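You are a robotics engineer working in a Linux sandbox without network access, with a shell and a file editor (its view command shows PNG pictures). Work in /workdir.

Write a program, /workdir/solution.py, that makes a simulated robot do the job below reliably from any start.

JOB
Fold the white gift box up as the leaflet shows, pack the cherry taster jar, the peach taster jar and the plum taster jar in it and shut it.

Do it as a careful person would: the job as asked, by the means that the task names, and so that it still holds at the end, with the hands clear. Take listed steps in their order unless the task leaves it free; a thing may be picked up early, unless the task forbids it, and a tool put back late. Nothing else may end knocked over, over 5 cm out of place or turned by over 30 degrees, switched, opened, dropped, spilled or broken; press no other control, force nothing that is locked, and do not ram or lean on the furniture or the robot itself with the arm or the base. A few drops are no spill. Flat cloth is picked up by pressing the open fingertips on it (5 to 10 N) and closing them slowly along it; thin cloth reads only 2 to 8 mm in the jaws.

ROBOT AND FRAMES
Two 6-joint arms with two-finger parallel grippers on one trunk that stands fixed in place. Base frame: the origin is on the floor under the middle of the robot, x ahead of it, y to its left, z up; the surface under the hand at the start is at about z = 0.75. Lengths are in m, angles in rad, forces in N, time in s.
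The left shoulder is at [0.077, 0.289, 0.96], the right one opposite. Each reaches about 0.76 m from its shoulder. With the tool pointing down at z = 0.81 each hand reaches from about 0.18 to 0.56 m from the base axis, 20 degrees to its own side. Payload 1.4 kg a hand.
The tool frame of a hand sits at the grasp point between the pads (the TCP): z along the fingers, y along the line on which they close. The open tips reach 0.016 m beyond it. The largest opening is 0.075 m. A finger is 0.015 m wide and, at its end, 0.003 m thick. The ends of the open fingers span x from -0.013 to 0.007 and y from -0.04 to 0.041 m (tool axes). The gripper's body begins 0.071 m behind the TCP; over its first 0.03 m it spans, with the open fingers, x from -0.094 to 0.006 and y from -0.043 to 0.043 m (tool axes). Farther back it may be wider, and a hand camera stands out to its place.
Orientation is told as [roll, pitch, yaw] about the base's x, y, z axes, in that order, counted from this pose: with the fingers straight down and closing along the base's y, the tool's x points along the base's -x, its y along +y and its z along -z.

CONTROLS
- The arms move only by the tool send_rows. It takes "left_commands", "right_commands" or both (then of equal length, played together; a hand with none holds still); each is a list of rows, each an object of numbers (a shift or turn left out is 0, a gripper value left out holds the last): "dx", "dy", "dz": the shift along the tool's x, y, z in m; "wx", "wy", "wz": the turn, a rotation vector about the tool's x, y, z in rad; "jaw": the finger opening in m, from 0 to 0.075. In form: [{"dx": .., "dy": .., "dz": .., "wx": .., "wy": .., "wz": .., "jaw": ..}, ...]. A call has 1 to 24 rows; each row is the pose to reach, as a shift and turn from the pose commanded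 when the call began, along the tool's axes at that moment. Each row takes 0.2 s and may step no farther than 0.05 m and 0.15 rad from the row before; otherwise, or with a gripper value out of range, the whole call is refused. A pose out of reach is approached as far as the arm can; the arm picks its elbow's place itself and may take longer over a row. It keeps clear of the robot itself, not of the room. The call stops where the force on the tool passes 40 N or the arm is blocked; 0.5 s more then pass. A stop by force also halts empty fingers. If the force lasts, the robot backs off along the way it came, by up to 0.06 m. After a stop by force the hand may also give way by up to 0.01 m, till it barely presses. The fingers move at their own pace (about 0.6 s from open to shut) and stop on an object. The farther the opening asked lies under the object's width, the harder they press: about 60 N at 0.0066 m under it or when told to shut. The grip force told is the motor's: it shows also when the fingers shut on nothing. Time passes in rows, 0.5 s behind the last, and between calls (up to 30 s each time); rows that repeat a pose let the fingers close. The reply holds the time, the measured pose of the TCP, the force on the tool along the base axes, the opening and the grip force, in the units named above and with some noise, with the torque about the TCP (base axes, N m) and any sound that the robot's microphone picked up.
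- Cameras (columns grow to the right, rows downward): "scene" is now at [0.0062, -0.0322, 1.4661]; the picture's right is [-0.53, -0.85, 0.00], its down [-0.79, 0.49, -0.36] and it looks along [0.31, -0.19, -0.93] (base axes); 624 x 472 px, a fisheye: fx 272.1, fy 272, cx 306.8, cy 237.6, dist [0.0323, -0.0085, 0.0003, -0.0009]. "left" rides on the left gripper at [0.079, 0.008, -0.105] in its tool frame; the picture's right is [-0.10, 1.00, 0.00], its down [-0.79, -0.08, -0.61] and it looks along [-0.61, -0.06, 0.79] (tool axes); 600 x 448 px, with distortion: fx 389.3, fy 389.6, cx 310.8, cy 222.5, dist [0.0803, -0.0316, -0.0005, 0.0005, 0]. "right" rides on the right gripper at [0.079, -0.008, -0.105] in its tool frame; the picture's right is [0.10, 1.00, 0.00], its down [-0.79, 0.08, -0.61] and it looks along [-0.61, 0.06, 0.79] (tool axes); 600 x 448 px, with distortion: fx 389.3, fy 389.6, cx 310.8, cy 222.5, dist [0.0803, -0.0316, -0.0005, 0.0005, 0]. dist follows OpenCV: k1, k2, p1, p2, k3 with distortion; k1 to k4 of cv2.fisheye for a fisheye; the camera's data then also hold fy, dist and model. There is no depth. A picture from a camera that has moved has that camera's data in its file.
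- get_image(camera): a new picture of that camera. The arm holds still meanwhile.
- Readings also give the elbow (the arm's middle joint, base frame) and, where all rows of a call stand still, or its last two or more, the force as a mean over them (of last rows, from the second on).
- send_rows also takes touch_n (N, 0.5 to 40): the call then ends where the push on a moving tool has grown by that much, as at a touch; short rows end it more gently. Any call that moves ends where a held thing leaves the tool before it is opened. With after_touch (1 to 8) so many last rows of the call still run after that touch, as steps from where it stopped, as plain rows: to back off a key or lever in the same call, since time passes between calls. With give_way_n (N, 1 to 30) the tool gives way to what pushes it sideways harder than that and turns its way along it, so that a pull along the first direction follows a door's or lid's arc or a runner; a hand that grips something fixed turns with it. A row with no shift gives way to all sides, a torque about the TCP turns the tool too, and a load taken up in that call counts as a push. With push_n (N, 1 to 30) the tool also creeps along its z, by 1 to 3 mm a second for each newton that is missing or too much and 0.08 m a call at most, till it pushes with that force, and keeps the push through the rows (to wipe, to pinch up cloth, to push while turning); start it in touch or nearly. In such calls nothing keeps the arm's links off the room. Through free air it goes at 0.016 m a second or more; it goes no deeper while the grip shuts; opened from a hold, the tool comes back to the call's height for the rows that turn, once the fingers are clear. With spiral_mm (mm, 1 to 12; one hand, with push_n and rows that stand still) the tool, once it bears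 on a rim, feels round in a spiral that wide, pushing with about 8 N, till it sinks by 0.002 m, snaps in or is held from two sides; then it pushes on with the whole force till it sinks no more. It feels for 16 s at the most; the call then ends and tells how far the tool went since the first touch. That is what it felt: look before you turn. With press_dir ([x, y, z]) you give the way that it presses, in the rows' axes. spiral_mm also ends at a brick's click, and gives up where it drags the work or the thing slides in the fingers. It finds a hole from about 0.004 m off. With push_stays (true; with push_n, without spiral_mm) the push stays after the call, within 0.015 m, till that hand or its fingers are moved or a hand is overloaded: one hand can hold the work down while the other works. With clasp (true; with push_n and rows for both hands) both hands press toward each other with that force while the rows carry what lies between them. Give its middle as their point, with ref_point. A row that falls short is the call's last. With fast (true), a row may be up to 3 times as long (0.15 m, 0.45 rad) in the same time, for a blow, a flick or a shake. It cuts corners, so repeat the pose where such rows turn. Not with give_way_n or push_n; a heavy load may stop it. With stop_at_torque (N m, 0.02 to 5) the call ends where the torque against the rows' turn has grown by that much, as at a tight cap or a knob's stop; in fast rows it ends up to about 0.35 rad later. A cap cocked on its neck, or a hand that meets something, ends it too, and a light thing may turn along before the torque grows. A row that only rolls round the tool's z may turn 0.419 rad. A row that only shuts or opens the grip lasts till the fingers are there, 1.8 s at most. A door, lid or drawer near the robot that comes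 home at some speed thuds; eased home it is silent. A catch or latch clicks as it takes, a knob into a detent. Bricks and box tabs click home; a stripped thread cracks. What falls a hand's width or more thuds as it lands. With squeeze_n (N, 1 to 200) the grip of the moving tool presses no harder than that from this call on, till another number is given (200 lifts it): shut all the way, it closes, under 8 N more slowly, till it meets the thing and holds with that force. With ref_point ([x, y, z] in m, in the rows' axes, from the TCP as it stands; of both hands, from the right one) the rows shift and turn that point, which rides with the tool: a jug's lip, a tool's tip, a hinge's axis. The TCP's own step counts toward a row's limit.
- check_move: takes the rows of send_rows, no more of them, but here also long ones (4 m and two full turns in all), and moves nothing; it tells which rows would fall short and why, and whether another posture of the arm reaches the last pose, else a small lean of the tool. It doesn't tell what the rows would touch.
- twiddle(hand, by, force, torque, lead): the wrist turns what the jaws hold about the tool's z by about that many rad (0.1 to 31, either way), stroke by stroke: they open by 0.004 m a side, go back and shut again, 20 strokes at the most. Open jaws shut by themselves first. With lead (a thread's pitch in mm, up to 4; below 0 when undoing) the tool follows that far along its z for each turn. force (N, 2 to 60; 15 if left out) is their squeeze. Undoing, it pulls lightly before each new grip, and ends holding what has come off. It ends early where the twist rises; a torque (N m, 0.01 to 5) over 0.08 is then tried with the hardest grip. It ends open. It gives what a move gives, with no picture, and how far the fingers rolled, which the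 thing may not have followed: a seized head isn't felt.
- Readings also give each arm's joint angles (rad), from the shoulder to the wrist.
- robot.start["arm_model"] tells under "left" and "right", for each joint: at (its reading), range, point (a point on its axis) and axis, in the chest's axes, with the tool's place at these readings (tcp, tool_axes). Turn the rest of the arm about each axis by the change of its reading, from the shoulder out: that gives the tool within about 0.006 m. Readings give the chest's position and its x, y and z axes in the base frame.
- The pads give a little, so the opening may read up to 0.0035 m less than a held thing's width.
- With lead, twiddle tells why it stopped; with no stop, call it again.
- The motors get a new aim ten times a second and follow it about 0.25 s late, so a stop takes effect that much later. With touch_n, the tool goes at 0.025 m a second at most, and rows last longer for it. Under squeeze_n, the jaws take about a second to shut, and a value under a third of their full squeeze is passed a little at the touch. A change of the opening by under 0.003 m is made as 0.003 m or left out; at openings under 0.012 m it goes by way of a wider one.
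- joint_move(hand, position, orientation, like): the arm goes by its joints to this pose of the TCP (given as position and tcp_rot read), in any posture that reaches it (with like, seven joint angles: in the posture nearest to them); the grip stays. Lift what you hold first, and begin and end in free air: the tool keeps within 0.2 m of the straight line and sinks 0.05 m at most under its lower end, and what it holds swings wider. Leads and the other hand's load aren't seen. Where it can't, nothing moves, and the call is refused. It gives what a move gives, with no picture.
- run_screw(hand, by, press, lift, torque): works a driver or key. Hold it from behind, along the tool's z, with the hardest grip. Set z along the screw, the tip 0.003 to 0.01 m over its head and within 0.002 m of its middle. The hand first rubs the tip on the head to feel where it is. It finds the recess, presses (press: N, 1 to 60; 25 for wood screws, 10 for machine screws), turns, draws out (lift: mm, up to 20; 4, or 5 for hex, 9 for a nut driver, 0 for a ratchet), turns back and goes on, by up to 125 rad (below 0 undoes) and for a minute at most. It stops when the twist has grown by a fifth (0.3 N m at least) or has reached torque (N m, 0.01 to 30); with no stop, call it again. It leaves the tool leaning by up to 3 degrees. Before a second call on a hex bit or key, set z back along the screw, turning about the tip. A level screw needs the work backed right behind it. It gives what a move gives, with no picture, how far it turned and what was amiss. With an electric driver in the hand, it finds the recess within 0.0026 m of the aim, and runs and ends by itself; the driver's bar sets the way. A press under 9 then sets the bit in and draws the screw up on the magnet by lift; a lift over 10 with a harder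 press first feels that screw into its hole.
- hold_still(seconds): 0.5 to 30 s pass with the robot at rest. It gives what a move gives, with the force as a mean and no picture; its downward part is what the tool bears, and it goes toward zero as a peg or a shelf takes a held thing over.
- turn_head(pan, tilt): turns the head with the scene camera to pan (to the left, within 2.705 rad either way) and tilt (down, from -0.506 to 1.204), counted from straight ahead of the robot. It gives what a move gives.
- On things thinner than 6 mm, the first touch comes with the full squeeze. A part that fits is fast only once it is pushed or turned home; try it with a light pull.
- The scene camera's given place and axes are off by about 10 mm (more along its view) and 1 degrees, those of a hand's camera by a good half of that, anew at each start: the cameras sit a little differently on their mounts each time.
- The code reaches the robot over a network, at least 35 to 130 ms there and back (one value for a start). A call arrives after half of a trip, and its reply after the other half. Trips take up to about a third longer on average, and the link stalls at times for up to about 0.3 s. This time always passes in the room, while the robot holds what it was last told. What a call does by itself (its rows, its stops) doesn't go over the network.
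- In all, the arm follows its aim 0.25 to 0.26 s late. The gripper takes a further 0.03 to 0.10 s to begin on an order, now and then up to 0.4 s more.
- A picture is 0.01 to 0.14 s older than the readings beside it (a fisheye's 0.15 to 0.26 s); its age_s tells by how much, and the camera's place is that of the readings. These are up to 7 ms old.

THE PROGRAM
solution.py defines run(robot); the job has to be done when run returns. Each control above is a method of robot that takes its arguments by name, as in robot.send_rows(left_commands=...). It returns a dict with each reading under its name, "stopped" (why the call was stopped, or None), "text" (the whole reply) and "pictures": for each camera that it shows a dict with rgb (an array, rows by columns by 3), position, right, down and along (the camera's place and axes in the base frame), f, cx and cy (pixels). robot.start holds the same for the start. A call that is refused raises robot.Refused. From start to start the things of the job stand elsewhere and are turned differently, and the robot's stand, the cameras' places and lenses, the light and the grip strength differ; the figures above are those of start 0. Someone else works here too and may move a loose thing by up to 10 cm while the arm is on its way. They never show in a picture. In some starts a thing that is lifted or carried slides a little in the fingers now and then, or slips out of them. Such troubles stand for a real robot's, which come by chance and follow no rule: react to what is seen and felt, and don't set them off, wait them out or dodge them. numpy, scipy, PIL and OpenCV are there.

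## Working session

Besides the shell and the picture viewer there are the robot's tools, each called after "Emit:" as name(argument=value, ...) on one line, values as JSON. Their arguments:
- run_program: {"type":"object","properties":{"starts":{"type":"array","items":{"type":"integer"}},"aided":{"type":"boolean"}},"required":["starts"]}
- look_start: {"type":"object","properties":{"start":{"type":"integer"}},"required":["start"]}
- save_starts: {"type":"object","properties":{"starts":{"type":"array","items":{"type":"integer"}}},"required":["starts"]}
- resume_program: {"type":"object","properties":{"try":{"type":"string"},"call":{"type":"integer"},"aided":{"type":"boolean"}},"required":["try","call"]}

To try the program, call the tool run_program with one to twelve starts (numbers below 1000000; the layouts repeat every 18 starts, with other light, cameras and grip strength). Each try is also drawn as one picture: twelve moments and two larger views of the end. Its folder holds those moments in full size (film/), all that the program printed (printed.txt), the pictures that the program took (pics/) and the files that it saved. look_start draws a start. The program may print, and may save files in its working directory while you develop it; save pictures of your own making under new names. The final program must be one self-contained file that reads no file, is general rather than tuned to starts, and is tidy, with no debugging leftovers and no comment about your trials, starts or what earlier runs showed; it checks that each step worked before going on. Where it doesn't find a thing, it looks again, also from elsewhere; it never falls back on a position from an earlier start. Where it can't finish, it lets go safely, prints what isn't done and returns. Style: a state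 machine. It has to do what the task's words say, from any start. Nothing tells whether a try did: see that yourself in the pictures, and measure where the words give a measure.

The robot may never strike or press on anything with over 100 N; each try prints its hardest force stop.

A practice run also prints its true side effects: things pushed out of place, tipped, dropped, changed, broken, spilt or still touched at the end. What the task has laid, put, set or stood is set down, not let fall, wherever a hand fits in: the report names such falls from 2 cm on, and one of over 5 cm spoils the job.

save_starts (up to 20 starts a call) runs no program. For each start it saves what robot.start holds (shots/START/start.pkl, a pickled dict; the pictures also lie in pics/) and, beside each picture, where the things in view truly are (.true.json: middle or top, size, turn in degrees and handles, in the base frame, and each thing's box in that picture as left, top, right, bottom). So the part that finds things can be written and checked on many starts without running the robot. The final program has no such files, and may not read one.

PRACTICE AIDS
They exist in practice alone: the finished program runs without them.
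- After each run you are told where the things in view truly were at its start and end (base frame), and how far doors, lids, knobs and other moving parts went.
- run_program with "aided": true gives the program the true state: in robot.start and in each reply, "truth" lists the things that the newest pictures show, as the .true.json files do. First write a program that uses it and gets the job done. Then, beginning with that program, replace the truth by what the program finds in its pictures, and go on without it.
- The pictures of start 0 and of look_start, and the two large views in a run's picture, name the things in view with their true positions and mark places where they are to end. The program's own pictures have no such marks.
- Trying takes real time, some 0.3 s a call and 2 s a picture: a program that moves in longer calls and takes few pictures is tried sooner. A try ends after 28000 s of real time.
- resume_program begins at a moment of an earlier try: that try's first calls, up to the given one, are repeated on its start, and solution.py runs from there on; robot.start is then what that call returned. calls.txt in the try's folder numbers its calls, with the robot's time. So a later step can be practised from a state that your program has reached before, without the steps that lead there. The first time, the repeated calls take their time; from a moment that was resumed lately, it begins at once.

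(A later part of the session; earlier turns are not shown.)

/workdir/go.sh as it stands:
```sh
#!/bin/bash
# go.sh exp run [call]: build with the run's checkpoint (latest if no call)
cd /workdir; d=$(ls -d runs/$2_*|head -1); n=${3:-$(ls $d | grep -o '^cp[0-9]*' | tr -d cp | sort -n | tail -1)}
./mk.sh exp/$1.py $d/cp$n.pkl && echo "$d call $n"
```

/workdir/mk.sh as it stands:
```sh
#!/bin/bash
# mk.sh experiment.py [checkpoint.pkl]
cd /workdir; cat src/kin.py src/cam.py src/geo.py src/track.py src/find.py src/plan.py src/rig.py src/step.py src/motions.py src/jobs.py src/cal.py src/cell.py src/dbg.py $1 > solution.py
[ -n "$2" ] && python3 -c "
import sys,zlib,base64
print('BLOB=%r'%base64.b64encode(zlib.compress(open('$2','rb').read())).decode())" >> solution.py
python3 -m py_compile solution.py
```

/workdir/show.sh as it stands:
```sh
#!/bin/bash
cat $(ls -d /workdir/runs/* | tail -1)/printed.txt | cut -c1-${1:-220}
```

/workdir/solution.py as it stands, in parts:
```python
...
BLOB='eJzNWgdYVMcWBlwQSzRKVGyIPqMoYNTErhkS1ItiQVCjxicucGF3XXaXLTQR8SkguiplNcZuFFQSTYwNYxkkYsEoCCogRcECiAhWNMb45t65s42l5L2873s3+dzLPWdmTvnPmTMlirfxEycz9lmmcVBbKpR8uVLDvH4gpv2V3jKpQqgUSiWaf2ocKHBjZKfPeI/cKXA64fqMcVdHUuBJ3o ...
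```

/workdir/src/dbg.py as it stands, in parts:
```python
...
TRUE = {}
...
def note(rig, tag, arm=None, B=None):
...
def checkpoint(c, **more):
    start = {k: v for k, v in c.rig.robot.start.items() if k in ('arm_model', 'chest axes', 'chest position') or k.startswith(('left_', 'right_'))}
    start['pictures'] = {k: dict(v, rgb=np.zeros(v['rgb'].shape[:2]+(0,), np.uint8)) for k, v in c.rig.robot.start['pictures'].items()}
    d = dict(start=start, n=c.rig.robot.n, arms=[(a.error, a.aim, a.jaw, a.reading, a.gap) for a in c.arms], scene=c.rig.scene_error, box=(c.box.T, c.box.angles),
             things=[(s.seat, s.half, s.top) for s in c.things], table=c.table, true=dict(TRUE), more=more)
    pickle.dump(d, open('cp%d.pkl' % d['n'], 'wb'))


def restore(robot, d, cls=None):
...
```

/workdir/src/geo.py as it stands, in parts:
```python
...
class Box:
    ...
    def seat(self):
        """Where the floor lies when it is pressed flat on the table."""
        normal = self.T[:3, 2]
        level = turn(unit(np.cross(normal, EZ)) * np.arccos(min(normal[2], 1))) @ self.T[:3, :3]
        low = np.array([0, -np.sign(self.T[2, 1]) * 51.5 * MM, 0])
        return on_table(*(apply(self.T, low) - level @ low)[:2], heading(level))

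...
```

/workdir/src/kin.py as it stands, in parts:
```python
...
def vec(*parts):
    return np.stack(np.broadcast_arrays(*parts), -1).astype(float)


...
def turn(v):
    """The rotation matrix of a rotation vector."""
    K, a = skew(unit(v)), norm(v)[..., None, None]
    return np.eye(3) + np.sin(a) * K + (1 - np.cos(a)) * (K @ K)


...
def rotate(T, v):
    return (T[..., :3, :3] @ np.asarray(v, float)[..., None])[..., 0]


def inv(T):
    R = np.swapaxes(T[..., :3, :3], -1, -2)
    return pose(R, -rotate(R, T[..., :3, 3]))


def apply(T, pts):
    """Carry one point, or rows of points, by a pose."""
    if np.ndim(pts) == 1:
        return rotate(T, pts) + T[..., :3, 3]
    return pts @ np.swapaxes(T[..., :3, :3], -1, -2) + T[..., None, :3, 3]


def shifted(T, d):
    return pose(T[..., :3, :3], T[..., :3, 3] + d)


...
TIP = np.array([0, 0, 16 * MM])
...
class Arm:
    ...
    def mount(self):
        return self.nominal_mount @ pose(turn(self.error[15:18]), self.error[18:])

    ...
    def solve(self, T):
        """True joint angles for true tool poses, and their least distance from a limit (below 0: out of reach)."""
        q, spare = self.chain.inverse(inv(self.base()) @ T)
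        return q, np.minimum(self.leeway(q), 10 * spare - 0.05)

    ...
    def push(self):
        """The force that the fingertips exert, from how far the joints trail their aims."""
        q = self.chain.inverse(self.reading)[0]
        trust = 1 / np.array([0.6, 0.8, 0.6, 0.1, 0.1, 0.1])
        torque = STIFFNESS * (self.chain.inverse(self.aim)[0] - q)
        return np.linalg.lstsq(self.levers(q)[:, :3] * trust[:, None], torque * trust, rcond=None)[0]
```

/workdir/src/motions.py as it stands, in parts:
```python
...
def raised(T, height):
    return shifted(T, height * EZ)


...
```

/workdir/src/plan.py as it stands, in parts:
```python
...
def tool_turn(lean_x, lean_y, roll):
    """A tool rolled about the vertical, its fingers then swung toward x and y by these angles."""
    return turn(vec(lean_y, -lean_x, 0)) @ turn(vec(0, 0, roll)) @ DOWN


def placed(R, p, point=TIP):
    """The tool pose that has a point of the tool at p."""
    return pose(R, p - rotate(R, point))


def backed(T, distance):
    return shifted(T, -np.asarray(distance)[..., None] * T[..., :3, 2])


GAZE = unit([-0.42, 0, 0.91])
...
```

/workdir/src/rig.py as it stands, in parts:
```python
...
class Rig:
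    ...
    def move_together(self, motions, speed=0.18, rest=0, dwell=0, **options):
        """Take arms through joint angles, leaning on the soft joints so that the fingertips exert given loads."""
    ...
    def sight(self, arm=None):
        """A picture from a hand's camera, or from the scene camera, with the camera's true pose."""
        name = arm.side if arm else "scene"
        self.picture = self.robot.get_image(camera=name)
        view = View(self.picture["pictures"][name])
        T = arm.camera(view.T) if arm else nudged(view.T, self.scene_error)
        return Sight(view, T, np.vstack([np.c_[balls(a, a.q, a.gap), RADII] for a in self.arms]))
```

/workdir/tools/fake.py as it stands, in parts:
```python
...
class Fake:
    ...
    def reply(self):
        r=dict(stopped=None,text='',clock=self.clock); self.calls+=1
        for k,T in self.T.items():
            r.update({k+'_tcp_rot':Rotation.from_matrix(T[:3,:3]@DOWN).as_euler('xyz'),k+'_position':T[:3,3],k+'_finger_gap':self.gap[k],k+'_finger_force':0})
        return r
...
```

Emit:
resume_program(try="047_start2", call=339, aided=true)

```text
start 2: the program ran to its end; ended at 975 s after 45 calls; force stops 0; side effects: jam box is still touched; jam box right side is still touched; jam box right inner is still touched; picture: runs/048_start2/film.png
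truly, at the start (base frame, m): white gift box middle [0.389, 0.171, 0.751], turned -64.0 degrees; cherry taster jar middle [0.385, -0.25, 0.773], turned -68.0 degrees; white gift box inside top [0.393, 0.173, 0.753], turned -64.0 degrees; peach taster jar middle [0.459, -0.22, 0.773], turned -68.0 degrees; plum taster jar middle [0.533, -0.189, 0.773], turned -68.0 degrees; white gift box front wall middle [0.315, 0.136, 0.751], turned to 0.0 degrees (shut 90.0, open 0.0); white gift box right front ear middle [0.365, 0.035, 0.751], turned to -0.0 degrees (shut 90.0, open 0.0); white gift box left front ear middle [0.267, 0.238, 0.751], turned to -0.0 degrees (shut 90.0, open 0.0); white gift box right outer wall middle [0.443, 0.06, 0.751], turned to -0.0 degrees (shut 90.0, open 0.0); white gift box left outer wall middle [0.335, 0.283, 0.751], turned to -0.0 degrees (shut 90.0, open 0.0); white gift box back wall middle [0.463, 0.207, 0.751], turned to -0.0 degrees (shut 90.0, open 0.0); white gift box right wall top middle [0.458, 0.029, 0.751], turned to -0.0 degrees (shut 90.0, open 0.0); white gift box left wall top middle [0.32, 0.313, 0.751], turned to -0.0 degrees (shut 90.0, open 0.0); white gift box right back ear middle [0.51, 0.105, 0.751], turned to 0.0 degrees (shut 90.0, open 0.0); white gift box right inner wall middle [0.472, 0.0, 0.751], turned to -0.0 degrees (shut 90.0, open 0.0); white gift box left back ear middle [0.412, 0.308, 0.751], turned to 0.0 degrees (shut 90.0, open 0.0)
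truly, at the end (base frame, m): white gift box middle [0.39, 0.079, 0.751], turned -43.0 degrees; cherry taster jar middle [0.385, -0.25, 0.773], turned -68.0 degrees; white gift box inside top [0.393, 0.082, 0.753], turned -43.0 degrees; peach taster jar middle [0.459, -0.22, 0.773], turned -68.0 degrees; plum taster jar middle [0.533, -0.189, 0.773], turned -68.0 degrees; white gift box right inner wall middle [0.447, 0.026, 0.784], turned to 69.1 degrees (shut 90.0, open 0.0); white gift box right front ear middle [0.435, -0.005, 0.782], turned to 89.3 degrees (shut 90.0, open 0.0); white gift box right outer wall middle [0.459, 0.015, 0.782], turned to 89.0 degrees (shut 90.0, open 0.0); white gift box right wall top middle [0.457, 0.017, 0.812], turned to 93.4 degrees (shut 90.0, open 0.0); white gift box left front ear middle [0.303, 0.119, 0.782], turned to 87.2 degrees (shut 90.0, open 0.0); white gift box left back ear middle [0.344, 0.165, 0.782], turned to 84.4 degrees (shut 90.0, open 0.0); white gift box right back ear middle [0.477, 0.041, 0.782], turned to 89.3 degrees (shut 90.0, open 0.0); white gift box left outer wall middle [0.301, 0.162, 0.763], turned to 21.2 degrees (shut 90.0, open 0.0); white gift box left wall top middle [0.278, 0.184, 0.775], turned to 0.0 degrees (shut 90.0, open 0.0); white gift box front wall middle [0.354, 0.04, 0.782], turned to 86.8 degrees (shut 90.0, open 0.0); white gift box back wall middle [0.427, 0.119, 0.782], turned to 85.5 degrees (shut 90.0, open 0.0)
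truly, parts that move: white gift box front wall turns from 90 (shut) to 0 (open) degrees: 0 at the start, 0 to 147.4 on the way, 86.8 at the end; white gift box right front ear turns from 90 (shut) to 0 (open) degrees: -0 at the start, -29.6 to 165.5 on the way, 89.3 at the end; white gift box left front ear turns from 90 (shut) to 0 (open) degrees: -0 at the start, -29.6 to 163 on the way, 87.2 at the end; white gift box right outer wall turns from 90 (shut) to 0 (open) degrees: -0 at the start, -0 to 90.5 on the way, 89 at the end; white gift box left outer wall turns from 90 (shut) to 0 (open) degrees: -0 at the start, -0 to 23.9 on the way, 21.2 at the end; white gift box back wall turns from 90 (shut) to 0 (open) degrees: -0 at the start, -0 to 144.6 on the way, 85.5 at the end; white gift box right wall top turns from 90 (shut) to 0 (open) degrees: -0 at the start, -0 to 98.5 on the way, 93.4 at the end; white gift box left wall top turns from 90 (shut) to 0 (open) degrees: -0 at the start, -0 to -0 on the way, 0 at the end
lW=2 lO=21 box(0.380 0.079 0.750 y-44 t0) share 0.90 off [-0.   0.2  0.3 -1.2  1.2  0.3]
right back 0s
  l cost 0 room 1.60 at 0.38 0.08 -44
look 362: F=87 B=84 L=2 rfe=89 rbe=93 rO=21 lfe=87 lbe=84 lW=2 lO=21 box(0.382 0.077 0.750 y-44 t0) share 0.82 off [ 0.1  0.   0.  -0.3  1.6  0.3]
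  l cost 4 room 1.12 at 0.38 0.08 -43
932 key 1 l -58,-3,8 F 0,0,0 g0 | F=87 B=85 lfe=87 lbe=84 lO=21 rfe=89 (390 79 y-43 t0) 
934 key 2 l -65,-5,1 F 1,1,-15 g0 | F=87 B=85 lfe=87 lbe=84 lO=21 rfe=89 (390 79 y-43 t0) 
938 key 1 r 277,-1,34 F 0,0,-1 g75 | F=87 B=85 lfe=87 lbe=84 lO=21 (390 79 y-43 t0) 
939 key 2 r 259,-4,21 F 0,0,1 g75 | F=87 B=85 lfe=87 lbe=84 lO=21 (390 79 y-43 t0) 
942 key 3 r 179,-2,95 F -1,0,-1 g75 | F=87 B=85 lfe=87 lbe=84 lO=21 rO=60 rT=10 rI=9 (390 79 y-43 t0) 
943 key 4 r 120,-3,99 F -2,0,0 g75 | F=87 B=85 lfe=87 lbe=84 lO=21 rfe=90 rO=90 rT=11 rI=9 (390 79 y-43 t0) 
945 key 5 r 97,-5,87 F -2,0,-2 g75 | F=87 lfe=87 lbe=84 lO=21 rfe=90 rbe=92 rO=90 rT=44 rI=13 (390 79 y-43 t0) 
946 key 6 r 88,-7,68 F -1,0,-2 g75 | F=87 lfe=87 lbe=84 lO=21 rfe=90 rbe=92 rO=90 rT=75 rI=12 (390 79 y-43 t0) 
947 key 7 r 88,-9,52 F 0,1,-5 g75 | F=87 B=85 lfe=87 lbe=84 lO=21 rfe=90 rbe=92 rO=90 rT=94 rI=15 (390 79 y-43 t0) 
948 key 8 r 72,-10,40 F 0,1,-4 g51 | F=87 B=86 lfe=87 lbe=84 lO=21 rfe=90 rbe=89 rO=89 rT=98 rI=25 (390 79 y-43 t0) 
949 key 9 r 80,-8,32 F -1,2,-5 g33 | F=87 B=86 lfe=87 lbe=84 lO=21 rfe=90 rbe=91 rO=90 rT=98 rI=46 (390 79 y-43 t0) 
952 sq 4 r 87,-6,30 F 0,4,-5 g21 | F=87 B=86 lfe=87 lbe=84 lO=21 rfe=89 rbe=89 rO=89 rT=97 rI=64 (390 79 y-43 t0) 
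955 down r 87,-7,28 F 0,4,-13 g21 | F=87 B=86 lfe=87 lbe=84 lO=21 rfe=89 rbe=89 rO=89 rT=97 rI=64 (390 79 y-43 t0) 
958 open r 87,-6,29 F 1,4,-5 g21 | F=87 B=86 lfe=87 lbe=84 lO=21 rfe=89 rbe=89 rO=89 rT=97 rI=64 (390 79 y-43 t0) 
961 sq 7 r 87,-6,29 F 1,4,-5 g21 | F=87 B=86 lfe=87 lbe=84 lO=21 rfe=89 rbe=89 rO=89 rT=97 rI=64 (390 79 y-43 t0) 
964 down r 87,-7,27 F 0,3,-12 g21 | F=87 B=86 lfe=87 lbe=84 lO=21 rfe=89 rbe=89 rO=89 rT=97 rI=64 (390 79 y-43 t0) 
966 open r 87,-6,29 F 1,3,-5 g21 | F=87 B=86 lfe=87 lbe=84 lO=21 rfe=89 rbe=89 rO=89 rT=97 rI=64 (390 79 y-43 t0) 
970 sq 12 r 87,-6,29 F 1,3,-5 g20 | F=87 B=86 lfe=87 lbe=84 lO=21 rfe=89 rbe=89 rO=89 rT=95 rI=67 (390 79 y-43 t0) 
973 down r 87,-7,27 F 0,4,-13 g20 | F=87 B=86 lfe=87 lbe=84 lO=21 rfe=89 rbe=89 rO=89 rT=94 rI=68 (390 79 y-43 t0) 
975 open r 86,-5,29 F 1,4,-5 g20 | F=87 B=86 lfe=87 lbe=84 lO=21 rfe=89 rbe=89 rO=89 rT=93 rI=69 (390 79 y-43 t0)
```

```bash
cd /workdir && ./show.sh 170 | head -12
```

```text
  l cost 0 room 1.98 at 0.35 0.01 55
look 350: F=86 B=80 TK=2 rfe=89 rbe=93 rO=22 lfe=88 lbe=85 lW=2 lO=21 box(0.380 0.079 0.750 y-44 t0) share 0.90 off [-0.   0.2  0.3 -1.2  1.2  0.3]
right back 0s
  l cost 0 room 1.60 at 0.38 0.08 -44
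look 362: F=87 B=84 L=2 rfe=89 rbe=93 rO=21 lfe=87 lbe=84 lW=2 lO=21 box(0.382 0.077 0.750 y-44 t0) share 0.82 off [ 0.1  0.   0.  -0.3  1.6  0.3]
  l cost 4 room 1.12 at 0.38 0.08 -43
932 key 1 l -58,-3,8 F 0,0,0 g0 | F=87 B=85 lfe=87 lbe=84 lO=21 rfe=89 (390 79 y-43 t0) 
934 key 2 l -65,-5,1 F 1,1,-15 g0 | F=87 B=85 lfe=87 lbe=84 lO=21 rfe=89 (390 79 y-43 t0) 
938 key 1 r 277,-1,34 F 0,0,-1 g75 | F=87 B=85 lfe=87 lbe=84 lO=21 (390 79 y-43 t0) 
939 key 2 r 259,-4,21 F 0,0,1 g75 | F=87 B=85 lfe=87 lbe=84 lO=21 (390 79 y-43 t0) 
942 key 3 r 179,-2,95 F -1,0,-1 g75 | F=87 B=85 lfe=87 lbe=84 lO=21 rO=60 rT=10 rI=9 (390 79 y-43 t0) 
943 key 4 r 120,-3,99 F -2,0,0 g75 | F=87 B=85 lfe=87 lbe=84 lO=21 rfe=90 rO=90 rT=11 rI=9 (390 79 y-43 t0) 
```

```bash
cd /workdir && cat > exp/e28.py <<'EOF'
def run(robot):
    c=restore(robot,BLOB); m=c.more; seat=m['seat']; T=m['T']
    arm=c.arms[m['side']=='right']
    def go(tag,T,jaw,F=(0,0,0),**k):
        q=arm.solve((seat@T)[None])[0]
        c.rig.move_together({arm:(q,jaw,np.r_[rotate(seat,F),0,0,0][None])},speed=0.05,**k); note(c.rig,tag,arm,seat)
    go('up',T,0.028,(0,0,3),rest=2)
    for n in (14,18,25,40):
        go('sq %d'%n,T,0,(0,0,3),rest=8,squeeze_n=n)
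    go('down',T,0,(0,0,-8),rest=5,squeeze_n=40)
    go('sq 12',T,0,(0,0,-8),rest=5,squeeze_n=12)
    go('open',T,0.03,rest=3)
    go('open',backed(T,0.07),0.03,rest=3)
EOF
./go.sh e28 048
```

```text
runs/048_start2 call 375
```

Emit:
resume_program(try="048_start2", call=375, aided=true)

```text
start 2: the program ran to its end; ended at 973 s after 9 calls; force stops 0; side effects: jam box is still touched; jam box right inner is still touched; picture: runs/049_start2/film.png
truly, at the start (base frame, m): white gift box middle [0.389, 0.171, 0.751], turned -64.0 degrees; cherry taster jar middle [0.385, -0.25, 0.773], turned -68.0 degrees; white gift box inside top [0.393, 0.173, 0.753], turned -64.0 degrees; peach taster jar middle [0.459, -0.22, 0.773], turned -68.0 degrees; plum taster jar middle [0.533, -0.189, 0.773], turned -68.0 degrees; white gift box front wall middle [0.315, 0.136, 0.751], turned to 0.0 degrees (shut 90.0, open 0.0); white gift box right front ear middle [0.365, 0.035, 0.751], turned to -0.0 degrees (shut 90.0, open 0.0); white gift box left front ear middle [0.267, 0.238, 0.751], turned to -0.0 degrees (shut 90.0, open 0.0); white gift box right outer wall middle [0.443, 0.06, 0.751], turned to -0.0 degrees (shut 90.0, open 0.0); white gift box left outer wall middle [0.335, 0.283, 0.751], turned to -0.0 degrees (shut 90.0, open 0.0); white gift box back wall middle [0.463, 0.207, 0.751], turned to -0.0 degrees (shut 90.0, open 0.0); white gift box right wall top middle [0.458, 0.029, 0.751], turned to -0.0 degrees (shut 90.0, open 0.0); white gift box left wall top middle [0.32, 0.313, 0.751], turned to -0.0 degrees (shut 90.0, open 0.0); white gift box right back ear middle [0.51, 0.105, 0.751], turned to 0.0 degrees (shut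 90.0, open 0.0); white gift box right inner wall middle [0.472, 0.0, 0.751], turned to -0.0 degrees (shut 90.0, open 0.0); white gift box left back ear middle [0.412, 0.308, 0.751], turned to 0.0 degrees (shut 90.0, open 0.0)
truly, at the end (base frame, m): white gift box middle [0.39, 0.08, 0.751], turned -43.0 degrees; cherry taster jar middle [0.385, -0.25, 0.773], turned -68.0 degrees; white gift box inside top [0.393, 0.083, 0.753], turned -43.0 degrees; peach taster jar middle [0.459, -0.22, 0.773], turned -68.0 degrees; white gift box left front ear middle [0.303, 0.119, 0.782], turned to 87.2 degrees (shut 90.0, open 0.0); white gift box left back ear middle [0.344, 0.165, 0.782], turned to 84.4 degrees (shut 90.0, open 0.0); white gift box left outer wall middle [0.301, 0.162, 0.763], turned to 21.2 degrees (shut 90.0, open 0.0); white gift box right inner wall middle [0.461, 0.014, 0.817], turned to 48.6 degrees (shut 90.0, open 0.0); white gift box right front ear middle [0.436, -0.004, 0.782], turned to 89.1 degrees (shut 90.0, open 0.0); white gift box right wall top middle [0.483, -0.006, 0.805], turned to 57.8 degrees (shut 90.0, open 0.0); white gift box left wall top middle [0.278, 0.184, 0.775], turned to 0.0 degrees (shut 90.0, open 0.0); white gift box right outer wall middle [0.471, 0.005, 0.777], turned to 56.3 degrees (shut 90.0, open 0.0); white gift box front wall middle [0.354, 0.041, 0.782], turned to 86.8 degrees (shut 90.0, open 0.0); white gift box back wall middle [0.427, 0.119, 0.782], turned to 85.4 degrees (shut 90.0, open 0.0); white gift box right back ear middle [0.478, 0.041, 0.782], turned to 88.7 degrees (shut 90.0, open 0.0); white gift box right lid wing middle [0.507, 0.052, 0.862], turned to 0.1 degrees (shut 90.0, open 0.0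)
truly, parts that move: white gift box front wall turns from 90 (shut) to 0 (open) degrees: 0 at the start, 0 to 87 on the way, 86.8 at the end; white gift box right front ear turns from 90 (shut) to 0 (open) degrees: -0 at the start, -0 to 90.2 on the way, 89.1 at the end; white gift box left front ear turns from 90 (shut) to 0 (open) degrees: -0 at the start, -0 to 87.2 on the way, 87.2 at the end; white gift box right outer wall turns from 90 (shut) to 0 (open) degrees: -0 at the start, -0 to 90.5 on the way, 56.3 at the end; white gift box left outer wall turns from 90 (shut) to 0 (open) degrees: -0 at the start, -0 to 21.9 on the way, 21.2 at the end; white gift box back wall turns from 90 (shut) to 0 (open) degrees: -0 at the start, -0 to 86 on the way, 85.4 at the end; white gift box right wall top turns from 90 (shut) to 0 (open) degrees: -0 at the start, -0 to 98.5 on the way, 57.8 at the end; white gift box left wall top turns from 90 (shut) to 0 (open) degrees: -0 at the start, -0 to -0 on the way, 0 at the end
951 up r 84,0,32 F 1,3,-2 g28 | F=87 B=86 lfe=87 lbe=84 lO=21 rfe=90 rbe=90 rO=90 rT=98 rI=52 (390 79 y-43 t0) 
954 sq 14 r 88,0,32 F 1,3,-2 g20 | F=87 B=86 lfe=87 lbe=84 lO=21 rfe=89 rbe=89 rO=89 rT=96 rI=65 (390 79 y-43 t0) 
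957 sq 18 r 87,0,32 F 1,3,-2 g20 | F=87 B=86 lfe=87 lbe=84 lO=21 rfe=89 rbe=89 rO=89 rT=95 rI=67 (390 79 y-43 t0) 
959 sq 25 r 87,0,32 F 1,3,-2 g19 | F=87 B=86 lfe=87 lbe=84 lO=21 rfe=90 rbe=90 rO=90 rT=90 rI=73 (390 79 y-43 t0) 
962 sq 40 r 87,1,32 F 1,3,-2 g18 | F=87 B=86 lfe=87 lbe=84 lO=21 rfe=90 rbe=90 rO=90 rT=86 rI=78 (390 80 y-43 t0) 
965 down r 87,-1,29 F 1,3,-12 g16 | F=87 B=86 lfe=87 lbe=84 lO=21 rfe=90 rbe=90 rO=90 rT=83 rI=84 (390 80 y-43 t0) 
967 sq 12 r 87,-1,29 F 1,3,-12 g17 | F=87 B=86 lfe=87 lbe=84 lO=21 rfe=90 rbe=90 rO=89 rT=83 rI=84 (390 80 y-43 t0) 
969 open r 87,-2,29 F 1,2,-3 g30 | F=87 B=86 lfe=87 lbe=84 lO=21 rfe=89 rbe=89 rO=88 rT=84 rI=73 (390 80 y-43 t0) 
972 open r 89,-38,80 F 0,-1,1 g30 | F=87 B=85 lfe=87 lbe=84 lO=21 rfe=89 rbe=89 rO=56 rT=58 rI=49 (390 80 y-43 t0)
```

```bash
cd /workdir && cat > exp/e28.py <<'EOF'
def run(robot):
    c=restore(robot,BLOB); m=c.more; seat=m['seat']; T=m['T']
    arm=c.arms[m['side']=='right']
    def go(tag,T,jaw,F=(0,0,0),**k):
        q=arm.solve((seat@T)[None])[0]
        c.rig.move_together({arm:(q,jaw,np.r_[rotate(seat,F),0,0,0][None])},speed=0.05,**k); note(c.rig,tag,arm,seat)
    print(apply(T,TIP))
    D=raised(T,0.011-apply(T,TIP)[2])
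    go('down',shifted(D,[-0.009,0,0]),0.030,(0,0,-6),rest=3)
    for n in (18,30,45):
        go('sq %d'%n,D,0,(0,0,-1),rest=8,squeeze_n=n)
    go('sq 12',D,0,(0,0,-6),rest=5,squeeze_n=12)
    go('open',D,0.024,rest=3)
    go('open',backed(D,0.08),0.024,rest=3)
EOF
./go.sh e28 048
```

```text
runs/048_start2 call 375
```

Emit:
resume_program(try="048_start2", call=375, aided=true)

```text
start 2: the program ran to its end; ended at 967 s after 7 calls; force stops 0; side effects: jam box is still touched; picture: runs/050_start2/film.png
truly, at the start (base frame, m): white gift box middle [0.389, 0.171, 0.751], turned -64.0 degrees; cherry taster jar middle [0.385, -0.25, 0.773], turned -68.0 degrees; white gift box inside top [0.393, 0.173, 0.753], turned -64.0 degrees; peach taster jar middle [0.459, -0.22, 0.773], turned -68.0 degrees; plum taster jar middle [0.533, -0.189, 0.773], turned -68.0 degrees; white gift box front wall middle [0.315, 0.136, 0.751], turned to 0.0 degrees (shut 90.0, open 0.0); white gift box right front ear middle [0.365, 0.035, 0.751], turned to -0.0 degrees (shut 90.0, open 0.0); white gift box left front ear middle [0.267, 0.238, 0.751], turned to -0.0 degrees (shut 90.0, open 0.0); white gift box right outer wall middle [0.443, 0.06, 0.751], turned to -0.0 degrees (shut 90.0, open 0.0); white gift box left outer wall middle [0.335, 0.283, 0.751], turned to -0.0 degrees (shut 90.0, open 0.0); white gift box back wall middle [0.463, 0.207, 0.751], turned to -0.0 degrees (shut 90.0, open 0.0); white gift box right wall top middle [0.458, 0.029, 0.751], turned to -0.0 degrees (shut 90.0, open 0.0); white gift box left wall top middle [0.32, 0.313, 0.751], turned to -0.0 degrees (shut 90.0, open 0.0); white gift box right back ear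 middle [0.51, 0.105, 0.751], turned to 0.0 degrees (shut 90.0, open 0.0); white gift box right inner wall middle [0.472, 0.0, 0.751], turned to -0.0 degrees (shut 90.0, open 0.0); white gift box left back ear middle [0.412, 0.308, 0.751], turned to 0.0 degrees (shut 90.0, open 0.0)
truly, at the end (base frame, m): white gift box middle [0.39, 0.079, 0.751], turned -43.0 degrees; cherry taster jar middle [0.385, -0.25, 0.773], turned -68.0 degrees; white gift box inside top [0.393, 0.082, 0.753], turned -43.0 degrees; peach taster jar middle [0.459, -0.22, 0.773], turned -68.0 degrees; white gift box left front ear middle [0.303, 0.119, 0.782], turned to 87.2 degrees (shut 90.0, open 0.0); white gift box left back ear middle [0.344, 0.165, 0.782], turned to 84.4 degrees (shut 90.0, open 0.0); white gift box left outer wall middle [0.301, 0.162, 0.763], turned to 21.2 degrees (shut 90.0, open 0.0); white gift box right wall top middle [0.456, 0.017, 0.814], turned to 69.5 degrees (shut 90.0, open 0.0); white gift box right front ear middle [0.435, -0.005, 0.782], turned to 89.5 degrees (shut 90.0, open 0.0); white gift box right inner wall middle [0.453, 0.02, 0.785], turned to 109.0 degrees (shut 90.0, open 0.0); white gift box right outer wall middle [0.458, 0.015, 0.782], turned to 89.8 degrees (shut 90.0, open 0.0); white gift box left wall top middle [0.278, 0.184, 0.775], turned to 0.0 degrees (shut 90.0, open 0.0); white gift box front wall middle [0.354, 0.04, 0.782], turned to 86.8 degrees (shut 90.0, open 0.0); white gift box back wall middle [0.427, 0.118, 0.782], turned to 85.5 degrees (shut 90.0, open 0.0); white gift box right lid wing middle [0.506, 0.051, 0.862], turned to 0.1 degrees (shut 90.0, open 0.0); white gift box left lid wing middle [0.354, 0.193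, 0.862], turned to 1.4 degrees (shut 90.0, open 0.0)
truly, parts that move: white gift box front wall turns from 90 (shut) to 0 (open) degrees: 0 at the start, 0 to 86.8 on the way, 86.8 at the end; white gift box right front ear turns from 90 (shut) to 0 (open) degrees: -0 at the start, -0 to 90.1 on the way, 89.5 at the end; white gift box left front ear turns from 90 (shut) to 0 (open) degrees: -0 at the start, -0 to 87.2 on the way, 87.2 at the end; white gift box right outer wall turns from 90 (shut) to 0 (open) degrees: -0 at the start, -0 to 90.4 on the way, 89.8 at the end; white gift box left outer wall turns from 90 (shut) to 0 (open) degrees: -0 at the start, -0 to 21.2 on the way, 21.2 at the end; white gift box back wall turns from 90 (shut) to 0 (open) degrees: -0 at the start, -0 to 86.1 on the way, 85.5 at the end; white gift box right wall top turns from 90 (shut) to 0 (open) degrees: -0 at the start, -0 to 98.5 on the way, 69.5 at the end; white gift box left wall top turns from 90 (shut) to 0 (open) degrees: -0 at the start, -0 to -0 on the way, 0 at the end
[ 0.09  -0.001  0.021]
951 down r 82,-8,12 F 0,3,-9 g28 | F=87 B=86 lfe=87 lbe=84 lO=21 rfe=90 rO=90 rT=98 rI=60 (390 79 y-43 t0) 
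954 sq 18 r 90,-7,13 F 0,2,-4 g9 | F=87 B=86 lfe=87 lbe=84 lO=21 rfe=90 rO=90 rT=70 rI=110 (390 79 y-43 t0) 
957 sq 30 r 90,-7,14 F 0,2,-4 g9 | F=87 B=86 lfe=87 lbe=84 lO=21 rfe=90 rO=90 rT=70 rI=110 (390 79 y-43 t0) 
959 sq 45 r 90,-7,13 F 0,2,-4 g9 | F=87 B=86 lfe=87 lbe=84 lO=21 rfe=90 rO=90 rT=71 rI=110 (390 79 y-43 t0) 
962 sq 12 r 91,-8,12 F 0,2,-9 g9 | F=87 B=86 lfe=87 lbe=84 lO=21 rfe=90 rO=90 rT=71 rI=109 (390 79 y-43 t0) 
964 open r 91,-2,14 F 0,1,-2 g24 | F=87 B=86 lfe=87 lbe=84 lO=21 rfe=90 rO=90 rT=70 rI=109 (390 79 y-43 t0) 
967 open r 91,-43,77 F 0,0,0 g24 | F=87 B=86 lfe=87 lbe=84 lO=21 rfe=90 rO=90 rT=70 rI=109 (390 79 y-43 t0)
```

```bash
cd /workdir && cat > exp/e28.py <<'EOF'
def run(robot):
    c=restore(robot,BLOB); m=c.more; seat=m['seat']; T=m['T']
    arm=c.arms[m['side']=='right']
    def go(tag,T,jaw,F=(0,0,0),speed=0.05,**k):
        q=arm.solve((seat@T)[None])[0]
        c.rig.move_together({arm:(q,jaw,np.r_[rotate(seat,F),0,0,0][None])},speed=speed,**k); note(c.rig,tag,arm,seat)
    D=raised(T,0.011-apply(T,TIP)[2])
    go('down',shifted(D,[-0.009,0,0]),0.030,(0,0,-6),rest=3)
    go('sq',D,0,(0,0,-1),rest=8,squeeze_n=25)
    go('open',D,0.024,rest=3)
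    go('open',backed(D,0.09),0.024,speed=0.1)
    P=placed(turn(vec(0,0,np.pi/2))@T[:3,:3],vec(0.088,0,0.067))
    P=min((placed(tool_turn(0,0.2,r),vec(0.088,0,0.067)) for r in (0,np.pi)),key=lambda P:-arm.solve(seat@P)[1])
    go('above',raised(P,0.03),0,speed=0.12,rest=2)
    go('near',raised(P,0.003),0,rest=2)
    checkpoint(c,**m,P=P)
    for f in (5,10,15,20,25): go('press %d'%f,P,0,(0,0,-f),rest=3)
    go('off',raised(P,0.04),0,rest=3)
EOF
./go.sh e28 048
```

```text
runs/048_start2 call 375
```

Emit:
resume_program(try="048_start2", call=375, aided=true)

```text
start 2: the program ran to its end; ended at 976 s after 12 calls; force stops 0; side effects: jam box is still touched; picture: runs/051_start2/film.png
truly, at the start (base frame, m): white gift box middle [0.389, 0.171, 0.751], turned -64.0 degrees; cherry taster jar middle [0.385, -0.25, 0.773], turned -68.0 degrees; white gift box inside top [0.393, 0.173, 0.753], turned -64.0 degrees; peach taster jar middle [0.459, -0.22, 0.773], turned -68.0 degrees; plum taster jar middle [0.533, -0.189, 0.773], turned -68.0 degrees; white gift box front wall middle [0.315, 0.136, 0.751], turned to 0.0 degrees (shut 90.0, open 0.0); white gift box right front ear middle [0.365, 0.035, 0.751], turned to -0.0 degrees (shut 90.0, open 0.0); white gift box left front ear middle [0.267, 0.238, 0.751], turned to -0.0 degrees (shut 90.0, open 0.0); white gift box right outer wall middle [0.443, 0.06, 0.751], turned to -0.0 degrees (shut 90.0, open 0.0); white gift box left outer wall middle [0.335, 0.283, 0.751], turned to -0.0 degrees (shut 90.0, open 0.0); white gift box back wall middle [0.463, 0.207, 0.751], turned to -0.0 degrees (shut 90.0, open 0.0); white gift box right wall top middle [0.458, 0.029, 0.751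], turned to -0.0 degrees (shut 90.0, open 0.0); white gift box left wall top middle [0.32, 0.313, 0.751], turned to -0.0 degrees (shut 90.0, open 0.0); white gift box right back ear middle [0.51, 0.105, 0.751], turned to 0.0 degrees (shut 90.0, open 0.0); white gift box right inner wall middle [0.472, 0.0, 0.751], turned to -0.0 degrees (shut 90.0, open 0.0); white gift box left back ear middle [0.412, 0.308, 0.751], turned to 0.0 degrees (shut 90.0, open 0.0)
truly, at the end (base frame, m): white gift box middle [0.39, 0.079, 0.751], turned -43.0 degrees; cherry taster jar middle [0.385, -0.25, 0.773], turned -68.0 degrees; white gift box inside top [0.393, 0.082, 0.753], turned -43.0 degrees; peach taster jar middle [0.459, -0.22, 0.773], turned -68.0 degrees; plum taster jar middle [0.533, -0.189, 0.773], turned -68.0 degrees; white gift box left front ear middle [0.302, 0.119, 0.782], turned to 87.2 degrees (shut 90.0, open 0.0); white gift box left back ear middle [0.344, 0.165, 0.782], turned to 84.4 degrees (shut 90.0, open 0.0); white gift box left outer wall middle [0.301, 0.162, 0.763], turned to 21.2 degrees (shut 90.0, open 0.0); white gift box right wall top middle [0.456, 0.017, 0.814], turned to 69.6 degrees (shut 90.0, open 0.0); white gift box right lid wing middle [0.506, 0.051, 0.862], turned to 0.1 degrees (shut 90.0, open 0.0); white gift box right inner wall middle [0.453, 0.02, 0.785], turned to 108.6 degrees (shut 90.0, open 0.0); white gift box left wall top middle [0.278, 0.184, 0.775], turned to 0.0 degrees (shut 90.0, open 0.0); white gift box front wall middle [0.353, 0.04, 0.782], turned to 86.8 degrees (shut 90.0, open 0.0); white gift box right outer wall middle [0.458, 0.015, 0.782], turned to 89.8 degrees (shut 90.0, open 0.0); white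 gift box back wall middle [0.427, 0.118, 0.782], turned to 85.5 degrees (shut 90.0, open 0.0); white gift box right front ear middle [0.435, -0.005, 0.782], turned to 89.5 degrees (shut 90.0, open 0.0)
truly, parts that move: white gift box front wall turns from 90 (shut) to 0 (open) degrees: 0 at the start, 0 to 86.8 on the way, 86.8 at the end; white gift box right front ear turns from 90 (shut) to 0 (open) degrees: -0 at the start, -0 to 90.1 on the way, 89.5 at the end; white gift box left front ear turns from 90 (shut) to 0 (open) degrees: -0 at the start, -0 to 87.2 on the way, 87.2 at the end; white gift box right outer wall turns from 90 (shut) to 0 (open) degrees: -0 at the start, -0 to 90.4 on the way, 89.8 at the end; white gift box left outer wall turns from 90 (shut) to 0 (open) degrees: -0 at the start, -0 to 21.2 on the way, 21.2 at the end; white gift box back wall turns from 90 (shut) to 0 (open) degrees: -0 at the start, -0 to 86.1 on the way, 85.5 at the end; white gift box right wall top turns from 90 (shut) to 0 (open) degrees: -0 at the start, -0 to 98.5 on the way, 69.6 at the end; white gift box left wall top turns from 90 (shut) to 0 (open) degrees: -0 at the start, -0 to -0 on the way, 0 at the end
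951 down r 82,-8,12 F 0,3,-9 g28 | F=87 B=86 lfe=87 lbe=84 lO=21 rfe=90 rO=90 rT=98 rI=60 (390 79 y-43 t0) 
954 sq r 90,-7,14 F 0,2,-4 g9 | F=87 B=86 lfe=87 lbe=84 lO=21 rfe=90 rO=90 rT=70 rI=110 (390 79 y-43 t0) 
955 open r 91,-4,13 F 0,2,-2 g24 | F=87 B=86 lfe=87 lbe=84 lO=21 rfe=90 rO=90 rT=70 rI=109 (390 79 y-43 t0) 
957 open r 90,-49,86 F 0,0,0 g24 | F=87 B=86 lfe=87 lbe=84 lO=21 rfe=90 rO=90 rT=70 rI=109 (390 79 y-43 t0) 
961 above r 87,-1,100 F 0,0,0 g0 | F=87 B=86 lfe=87 lbe=84 lO=21 rfe=90 rO=90 rT=70 rI=109 (390 79 y-43 t0) 
962 near r 87,0,74 F 0,0,-1 g0 | F=87 B=86 lfe=87 lbe=84 lO=21 rfe=90 rO=90 rT=70 rI=109 (390 79 y-43 t0) 
964 press 5 r 88,-4,64 F 0,1,-5 g0 | F=87 B=86 lfe=87 lbe=84 lO=21 rfe=90 rO=90 rT=70 rI=109 (390 79 y-43 t0) 
966 press 10 r 88,-5,63 F 0,0,-9 g0 | F=87 B=86 lfe=87 lbe=84 lO=21 rfe=90 rO=90 rT=70 rI=109 (390 79 y-43 t0) 
968 press 15 r 88,-6,62 F 0,1,-14 g0 | F=87 B=86 lfe=87 lbe=84 lO=21 rfe=90 rO=90 rT=70 rI=109 (390 79 y-43 t0) 
969 press 20 r 88,-7,61 F -1,1,-19 g0 | F=87 B=86 lfe=87 lbe=84 lO=21 rfe=90 rO=90 rT=70 rI=108 (390 79 y-43 t0) 
971 press 25 r 88,-9,58 F 0,0,-23 g0 | F=87 B=86 lfe=87 lbe=84 lO=21 rfe=90 rO=90 rT=70 rI=108 (390 79 y-43 t0) 
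976 off r 88,-1,102 F 0,0,1 g0 | F=87 B=86 lfe=87 lbe=84 lO=21 rfe=90 rO=90 rT=70 rI=109 (390 79 y-43 t0)
```

```bash
cd /workdir && cat > exp/e28.py <<'EOF'
def run(robot):
    c=restore(robot,BLOB); m=c.more; seat=m['seat']; T=m['T']
    arm=c.arms[m['side']=='right']
    def go(tag,T,jaw,F=(0,0,0),speed=0.05,**k):
        q=arm.solve((seat@T)[None])[0]
        c.rig.move_together({arm:(q,jaw,np.r_[rotate(seat,F),0,0,0][None])},speed=speed,**k)
        print(tag,np.round(apply(inv(seat)@arm.tool,TIP)*1000),np.round(rotate(inv(seat),arm.push())),arm.gap,arm.grip,[TRUE[(n,1)]['now'] for n in ('outer','top','inner','front ear','back ear')],[l for l in c.rig.reply['text'].split('\n') if 'ound' in l or 'lick' in l])
        return abs(TRUE[('top',1)]['now']-90)<6 and TRUE[('inner',1)]['now']>80
    D=raised(T,0.011-apply(T,TIP)[2])
    go('down',shifted(D,[-0.009,0,0]),0.030,(0,0,-6),rest=3)
    for n,f in ((18,20),(10,12),(6,8),(30,24)):
        go('sq %d'%n,D,0,(0,0,-1),rest=8,squeeze_n=n)
        if go('down',D,0,(0,0,-f),rest=4,squeeze_n=n): break
        go('open',D,0.02,rest=3)
    else:
        go('side',shifted(D,[0.006,0,0]),0.02,(8,0,-6),rest=4)
        go('side',shifted(D,[0.006,0,0]),0.02,(12,0,-12),rest=4)
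    go('open',D,0.024,rest=3)
    go('open',backed(D,0.09),0.024,speed=0.1)
    R=tool_turn(0.75,0,0)
    P=max((placed(tool_turn(0.2,ly,r),vec(0.085,0,0.004),arm.mount[:3,3]+GAZE*0.2) for ly in (0,0.2,-0.2) for r in (np.pi,)),key=lambda P:arm.solve(seat@P)[1])
    go('look',P,0.075,speed=0.12); c.rig.sight(arm)
EOF
./go.sh e28 048
```

```text
runs/048_start2 call 375
```

Emit:
resume_program(try="048_start2", call=375, aided=true)

```text
start 2: the program ran to its end; ended at 1001 s after 19 calls; force stops 0; side effects: jam box is still touched; picture: runs/052_start2/film.png
truly, at the start (base frame, m): white gift box middle [0.389, 0.171, 0.751], turned -64.0 degrees; cherry taster jar middle [0.385, -0.25, 0.773], turned -68.0 degrees; white gift box inside top [0.393, 0.173, 0.753], turned -64.0 degrees; peach taster jar middle [0.459, -0.22, 0.773], turned -68.0 degrees; plum taster jar middle [0.533, -0.189, 0.773], turned -68.0 degrees; white gift box front wall middle [0.315, 0.136, 0.751], turned to 0.0 degrees (shut 90.0, open 0.0); white gift box right front ear middle [0.365, 0.035, 0.751], turned to -0.0 degrees (shut 90.0, open 0.0); white gift box left front ear middle [0.267, 0.238, 0.751], turned to -0.0 degrees (shut 90.0, open 0.0); white gift box right outer wall middle [0.443, 0.06, 0.751], turned to -0.0 degrees (shut 90.0, open 0.0); white gift box left outer wall middle [0.335, 0.283, 0.751], turned to -0.0 degrees (shut 90.0, open 0.0); white gift box back wall middle [0.463, 0.207, 0.751], turned to -0.0 degrees (shut 90.0, open 0.0); white gift box right wall top middle [0.458, 0.029, 0.751], turned to -0.0 degrees (shut 90.0, open 0.0); white gift box left wall top middle [0.32, 0.313, 0.751], turned to -0.0 degrees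 (shut 90.0, open 0.0); white gift box right back ear middle [0.51, 0.105, 0.751], turned to 0.0 degrees (shut 90.0, open 0.0); white gift box right inner wall middle [0.472, 0.0, 0.751], turned to -0.0 degrees (shut 90.0, open 0.0); white gift box left back ear middle [0.412, 0.308, 0.751], turned to 0.0 degrees (shut 90.0, open 0.0)
truly, at the end (base frame, m): white gift box middle [0.392, 0.072, 0.751], turned -48.0 degrees; cherry taster jar middle [0.385, -0.25, 0.773], turned -68.0 degrees; white gift box inside top [0.395, 0.074, 0.753], turned -48.0 degrees; peach taster jar middle [0.459, -0.22, 0.773], turned -68.0 degrees; white gift box right wall top middle [0.453, 0.005, 0.813], turned to 82.2 degrees (shut 90.0, open 0.0); white gift box left front ear middle [0.304, 0.124, 0.781], turned to 69.4 degrees (shut 90.0, open 0.0); white gift box left back ear middle [0.35, 0.166, 0.781], turned to 67.0 degrees (shut 90.0, open 0.0); white gift box left outer wall middle [0.31, 0.163, 0.757], turned to 10.8 degrees (shut 90.0, open 0.0); white gift box right front ear middle [0.431, -0.015, 0.781], turned to 89.4 degrees (shut 90.0, open 0.0); white gift box right inner wall middle [0.45, 0.007, 0.784], turned to 97.1 degrees (shut 90.0, open 0.0); white gift box right outer wall middle [0.455, 0.002, 0.782], turned to 89.6 degrees (shut 90.0, open 0.0); white gift box right lid wing middle [0.502, 0.03, 0.862], turned to 0.1 degrees (shut 90.0, open 0.0); white gift box left wall top middle [0.288, 0.188, 0.764], turned to -0.0 degrees (shut 90.0, open 0.0); white gift box front wall middle [0.354, 0.037, 0.782], turned to 88.8 degrees (shut 90.0, open 0.0); white gift box back wall middle [0.431, 0.106, 0.782], turned to 88.8 degrees (shut 90.0, open 0.0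); white gift box left lid wing middle [0.362, 0.185, 0.862], turned to 1.3 degrees (shut 90.0, open 0.0)
truly, parts that move: white gift box front wall turns from 90 (shut) to 0 (open) degrees: 0 at the start, 0 to 88.8 on the way, 88.8 at the end; white gift box right front ear turns from 90 (shut) to 0 (open) degrees: -0 at the start, -0 to 90.1 on the way, 89.4 at the end; white gift box left front ear turns from 90 (shut) to 0 (open) degrees: -0 at the start, -0 to 87.2 on the way, 69.4 at the end; white gift box right outer wall turns from 90 (shut) to 0 (open) degrees: -0 at the start, -0 to 90.4 on the way, 89.6 at the end; white gift box left outer wall turns from 90 (shut) to 0 (open) degrees: -0 at the start, -0 to 21.2 on the way, 10.8 at the end; white gift box back wall turns from 90 (shut) to 0 (open) degrees: -0 at the start, -0 to 88.8 on the way, 88.8 at the end; white gift box right wall top turns from 90 (shut) to 0 (open) degrees: -0 at the start, -0 to 98.5 on the way, 82.2 at the end; white gift box left wall top turns from 90 (shut) to 0 (open) degrees: -0 at the start, -0 to -0 on the way, -0 at the end
down [82. -8. 12.] [-0.  3. -9.] 0.0284 3.0 [90.2, 98.5, 60.5, 89.7, 91.2] []
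sq 18 [90. -7. 13.] [-0.  2. -4.] 0.009 20.7 [89.9, 70.4, 109.7, 89.5, 91.2] []
down [ 91. -12.   8.] [ -1.   2. -22.] 0.0088 20.2 [89.9, 72.8, 107.3, 89.5, 91.2] []
open [92. -3. 11.] [-0.  0. -0.] 0.0212 0.2 [89.6, 77.0, 102.2, 89.4, 91.2] []
sq 10 [91. -4. 10.] [-0.  0. -1.] 0.0086 31.8 [89.7, 78.4, 102.0, 89.4, 91.2] []
down [91. -7.  7.] [ -0.   0. -11.] 0.0086 32.1 [89.7, 78.5, 101.9, 89.4, 91.2] []
open [90. -5. 10.] [-0.  0. -0.] 0.0196 0.0 [89.6, 78.6, 100.5, 89.4, 91.2] []
sq 6 [91. -5. 10.] [-0.  1. -1.] 0.009 18.9 [89.7, 79.8, 100.6, 89.4, 91.2] []
down [91. -6.  7.] [-0.  0. -7.] 0.009 18.7 [89.7, 79.8, 100.5, 89.4, 91.2] []
open [91. -5.  9.] [-0. -0.  1.] 0.02 0.0 [89.6, 79.9, 99.3, 89.4, 91.2] []
sq 30 [91. -5.  9.] [-0. -0. -1.] 0.0088 27.2 [89.7, 81.1, 99.3, 89.4, 91.2] ['heard: click']
down [92. -3.  9.] [0. 0. 0.] 0.0088 27.4 [89.9, 81.3, 99.1, 89.5, 91.2] []
open [90. -8.  6.] [-0.  0.  1.] 0.0198 0.1 [89.6, 81.1, 98.2, 89.4, 91.2] []
side [118. -14.   5.] [ 5.  1. -5.] 0.02 2.4 [89.6, 82.2, 98.1, 89.4, 91.2] []
side [127. -17.   3.] [  7.   1. -11.] 0.0204 3.2 [89.6, 82.3, 98.1, 89.4, 91.2] []
open [ 93. -10.   6.] [-1.  1.  1.] 0.0236 0.3 [89.6, 82.2, 97.1, 89.4, 91.2] []
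open [ 90. -56.  80.] [-0.  1.  0.] 0.0236 0.0 [89.6, 82.2, 97.1, 89.4, 91.2] []
SHORT  right hand out of reach, approached as far as the arm can: row 12 (row 12: the arm would meet the other arm; short by 0.006 m and 0.14 rad
look [ 92. -28.  73.] [ 0.  1. -1.] 0.0676 0.1 [89.6, 82.2, 97.1, 89.4, 91.2] []
```

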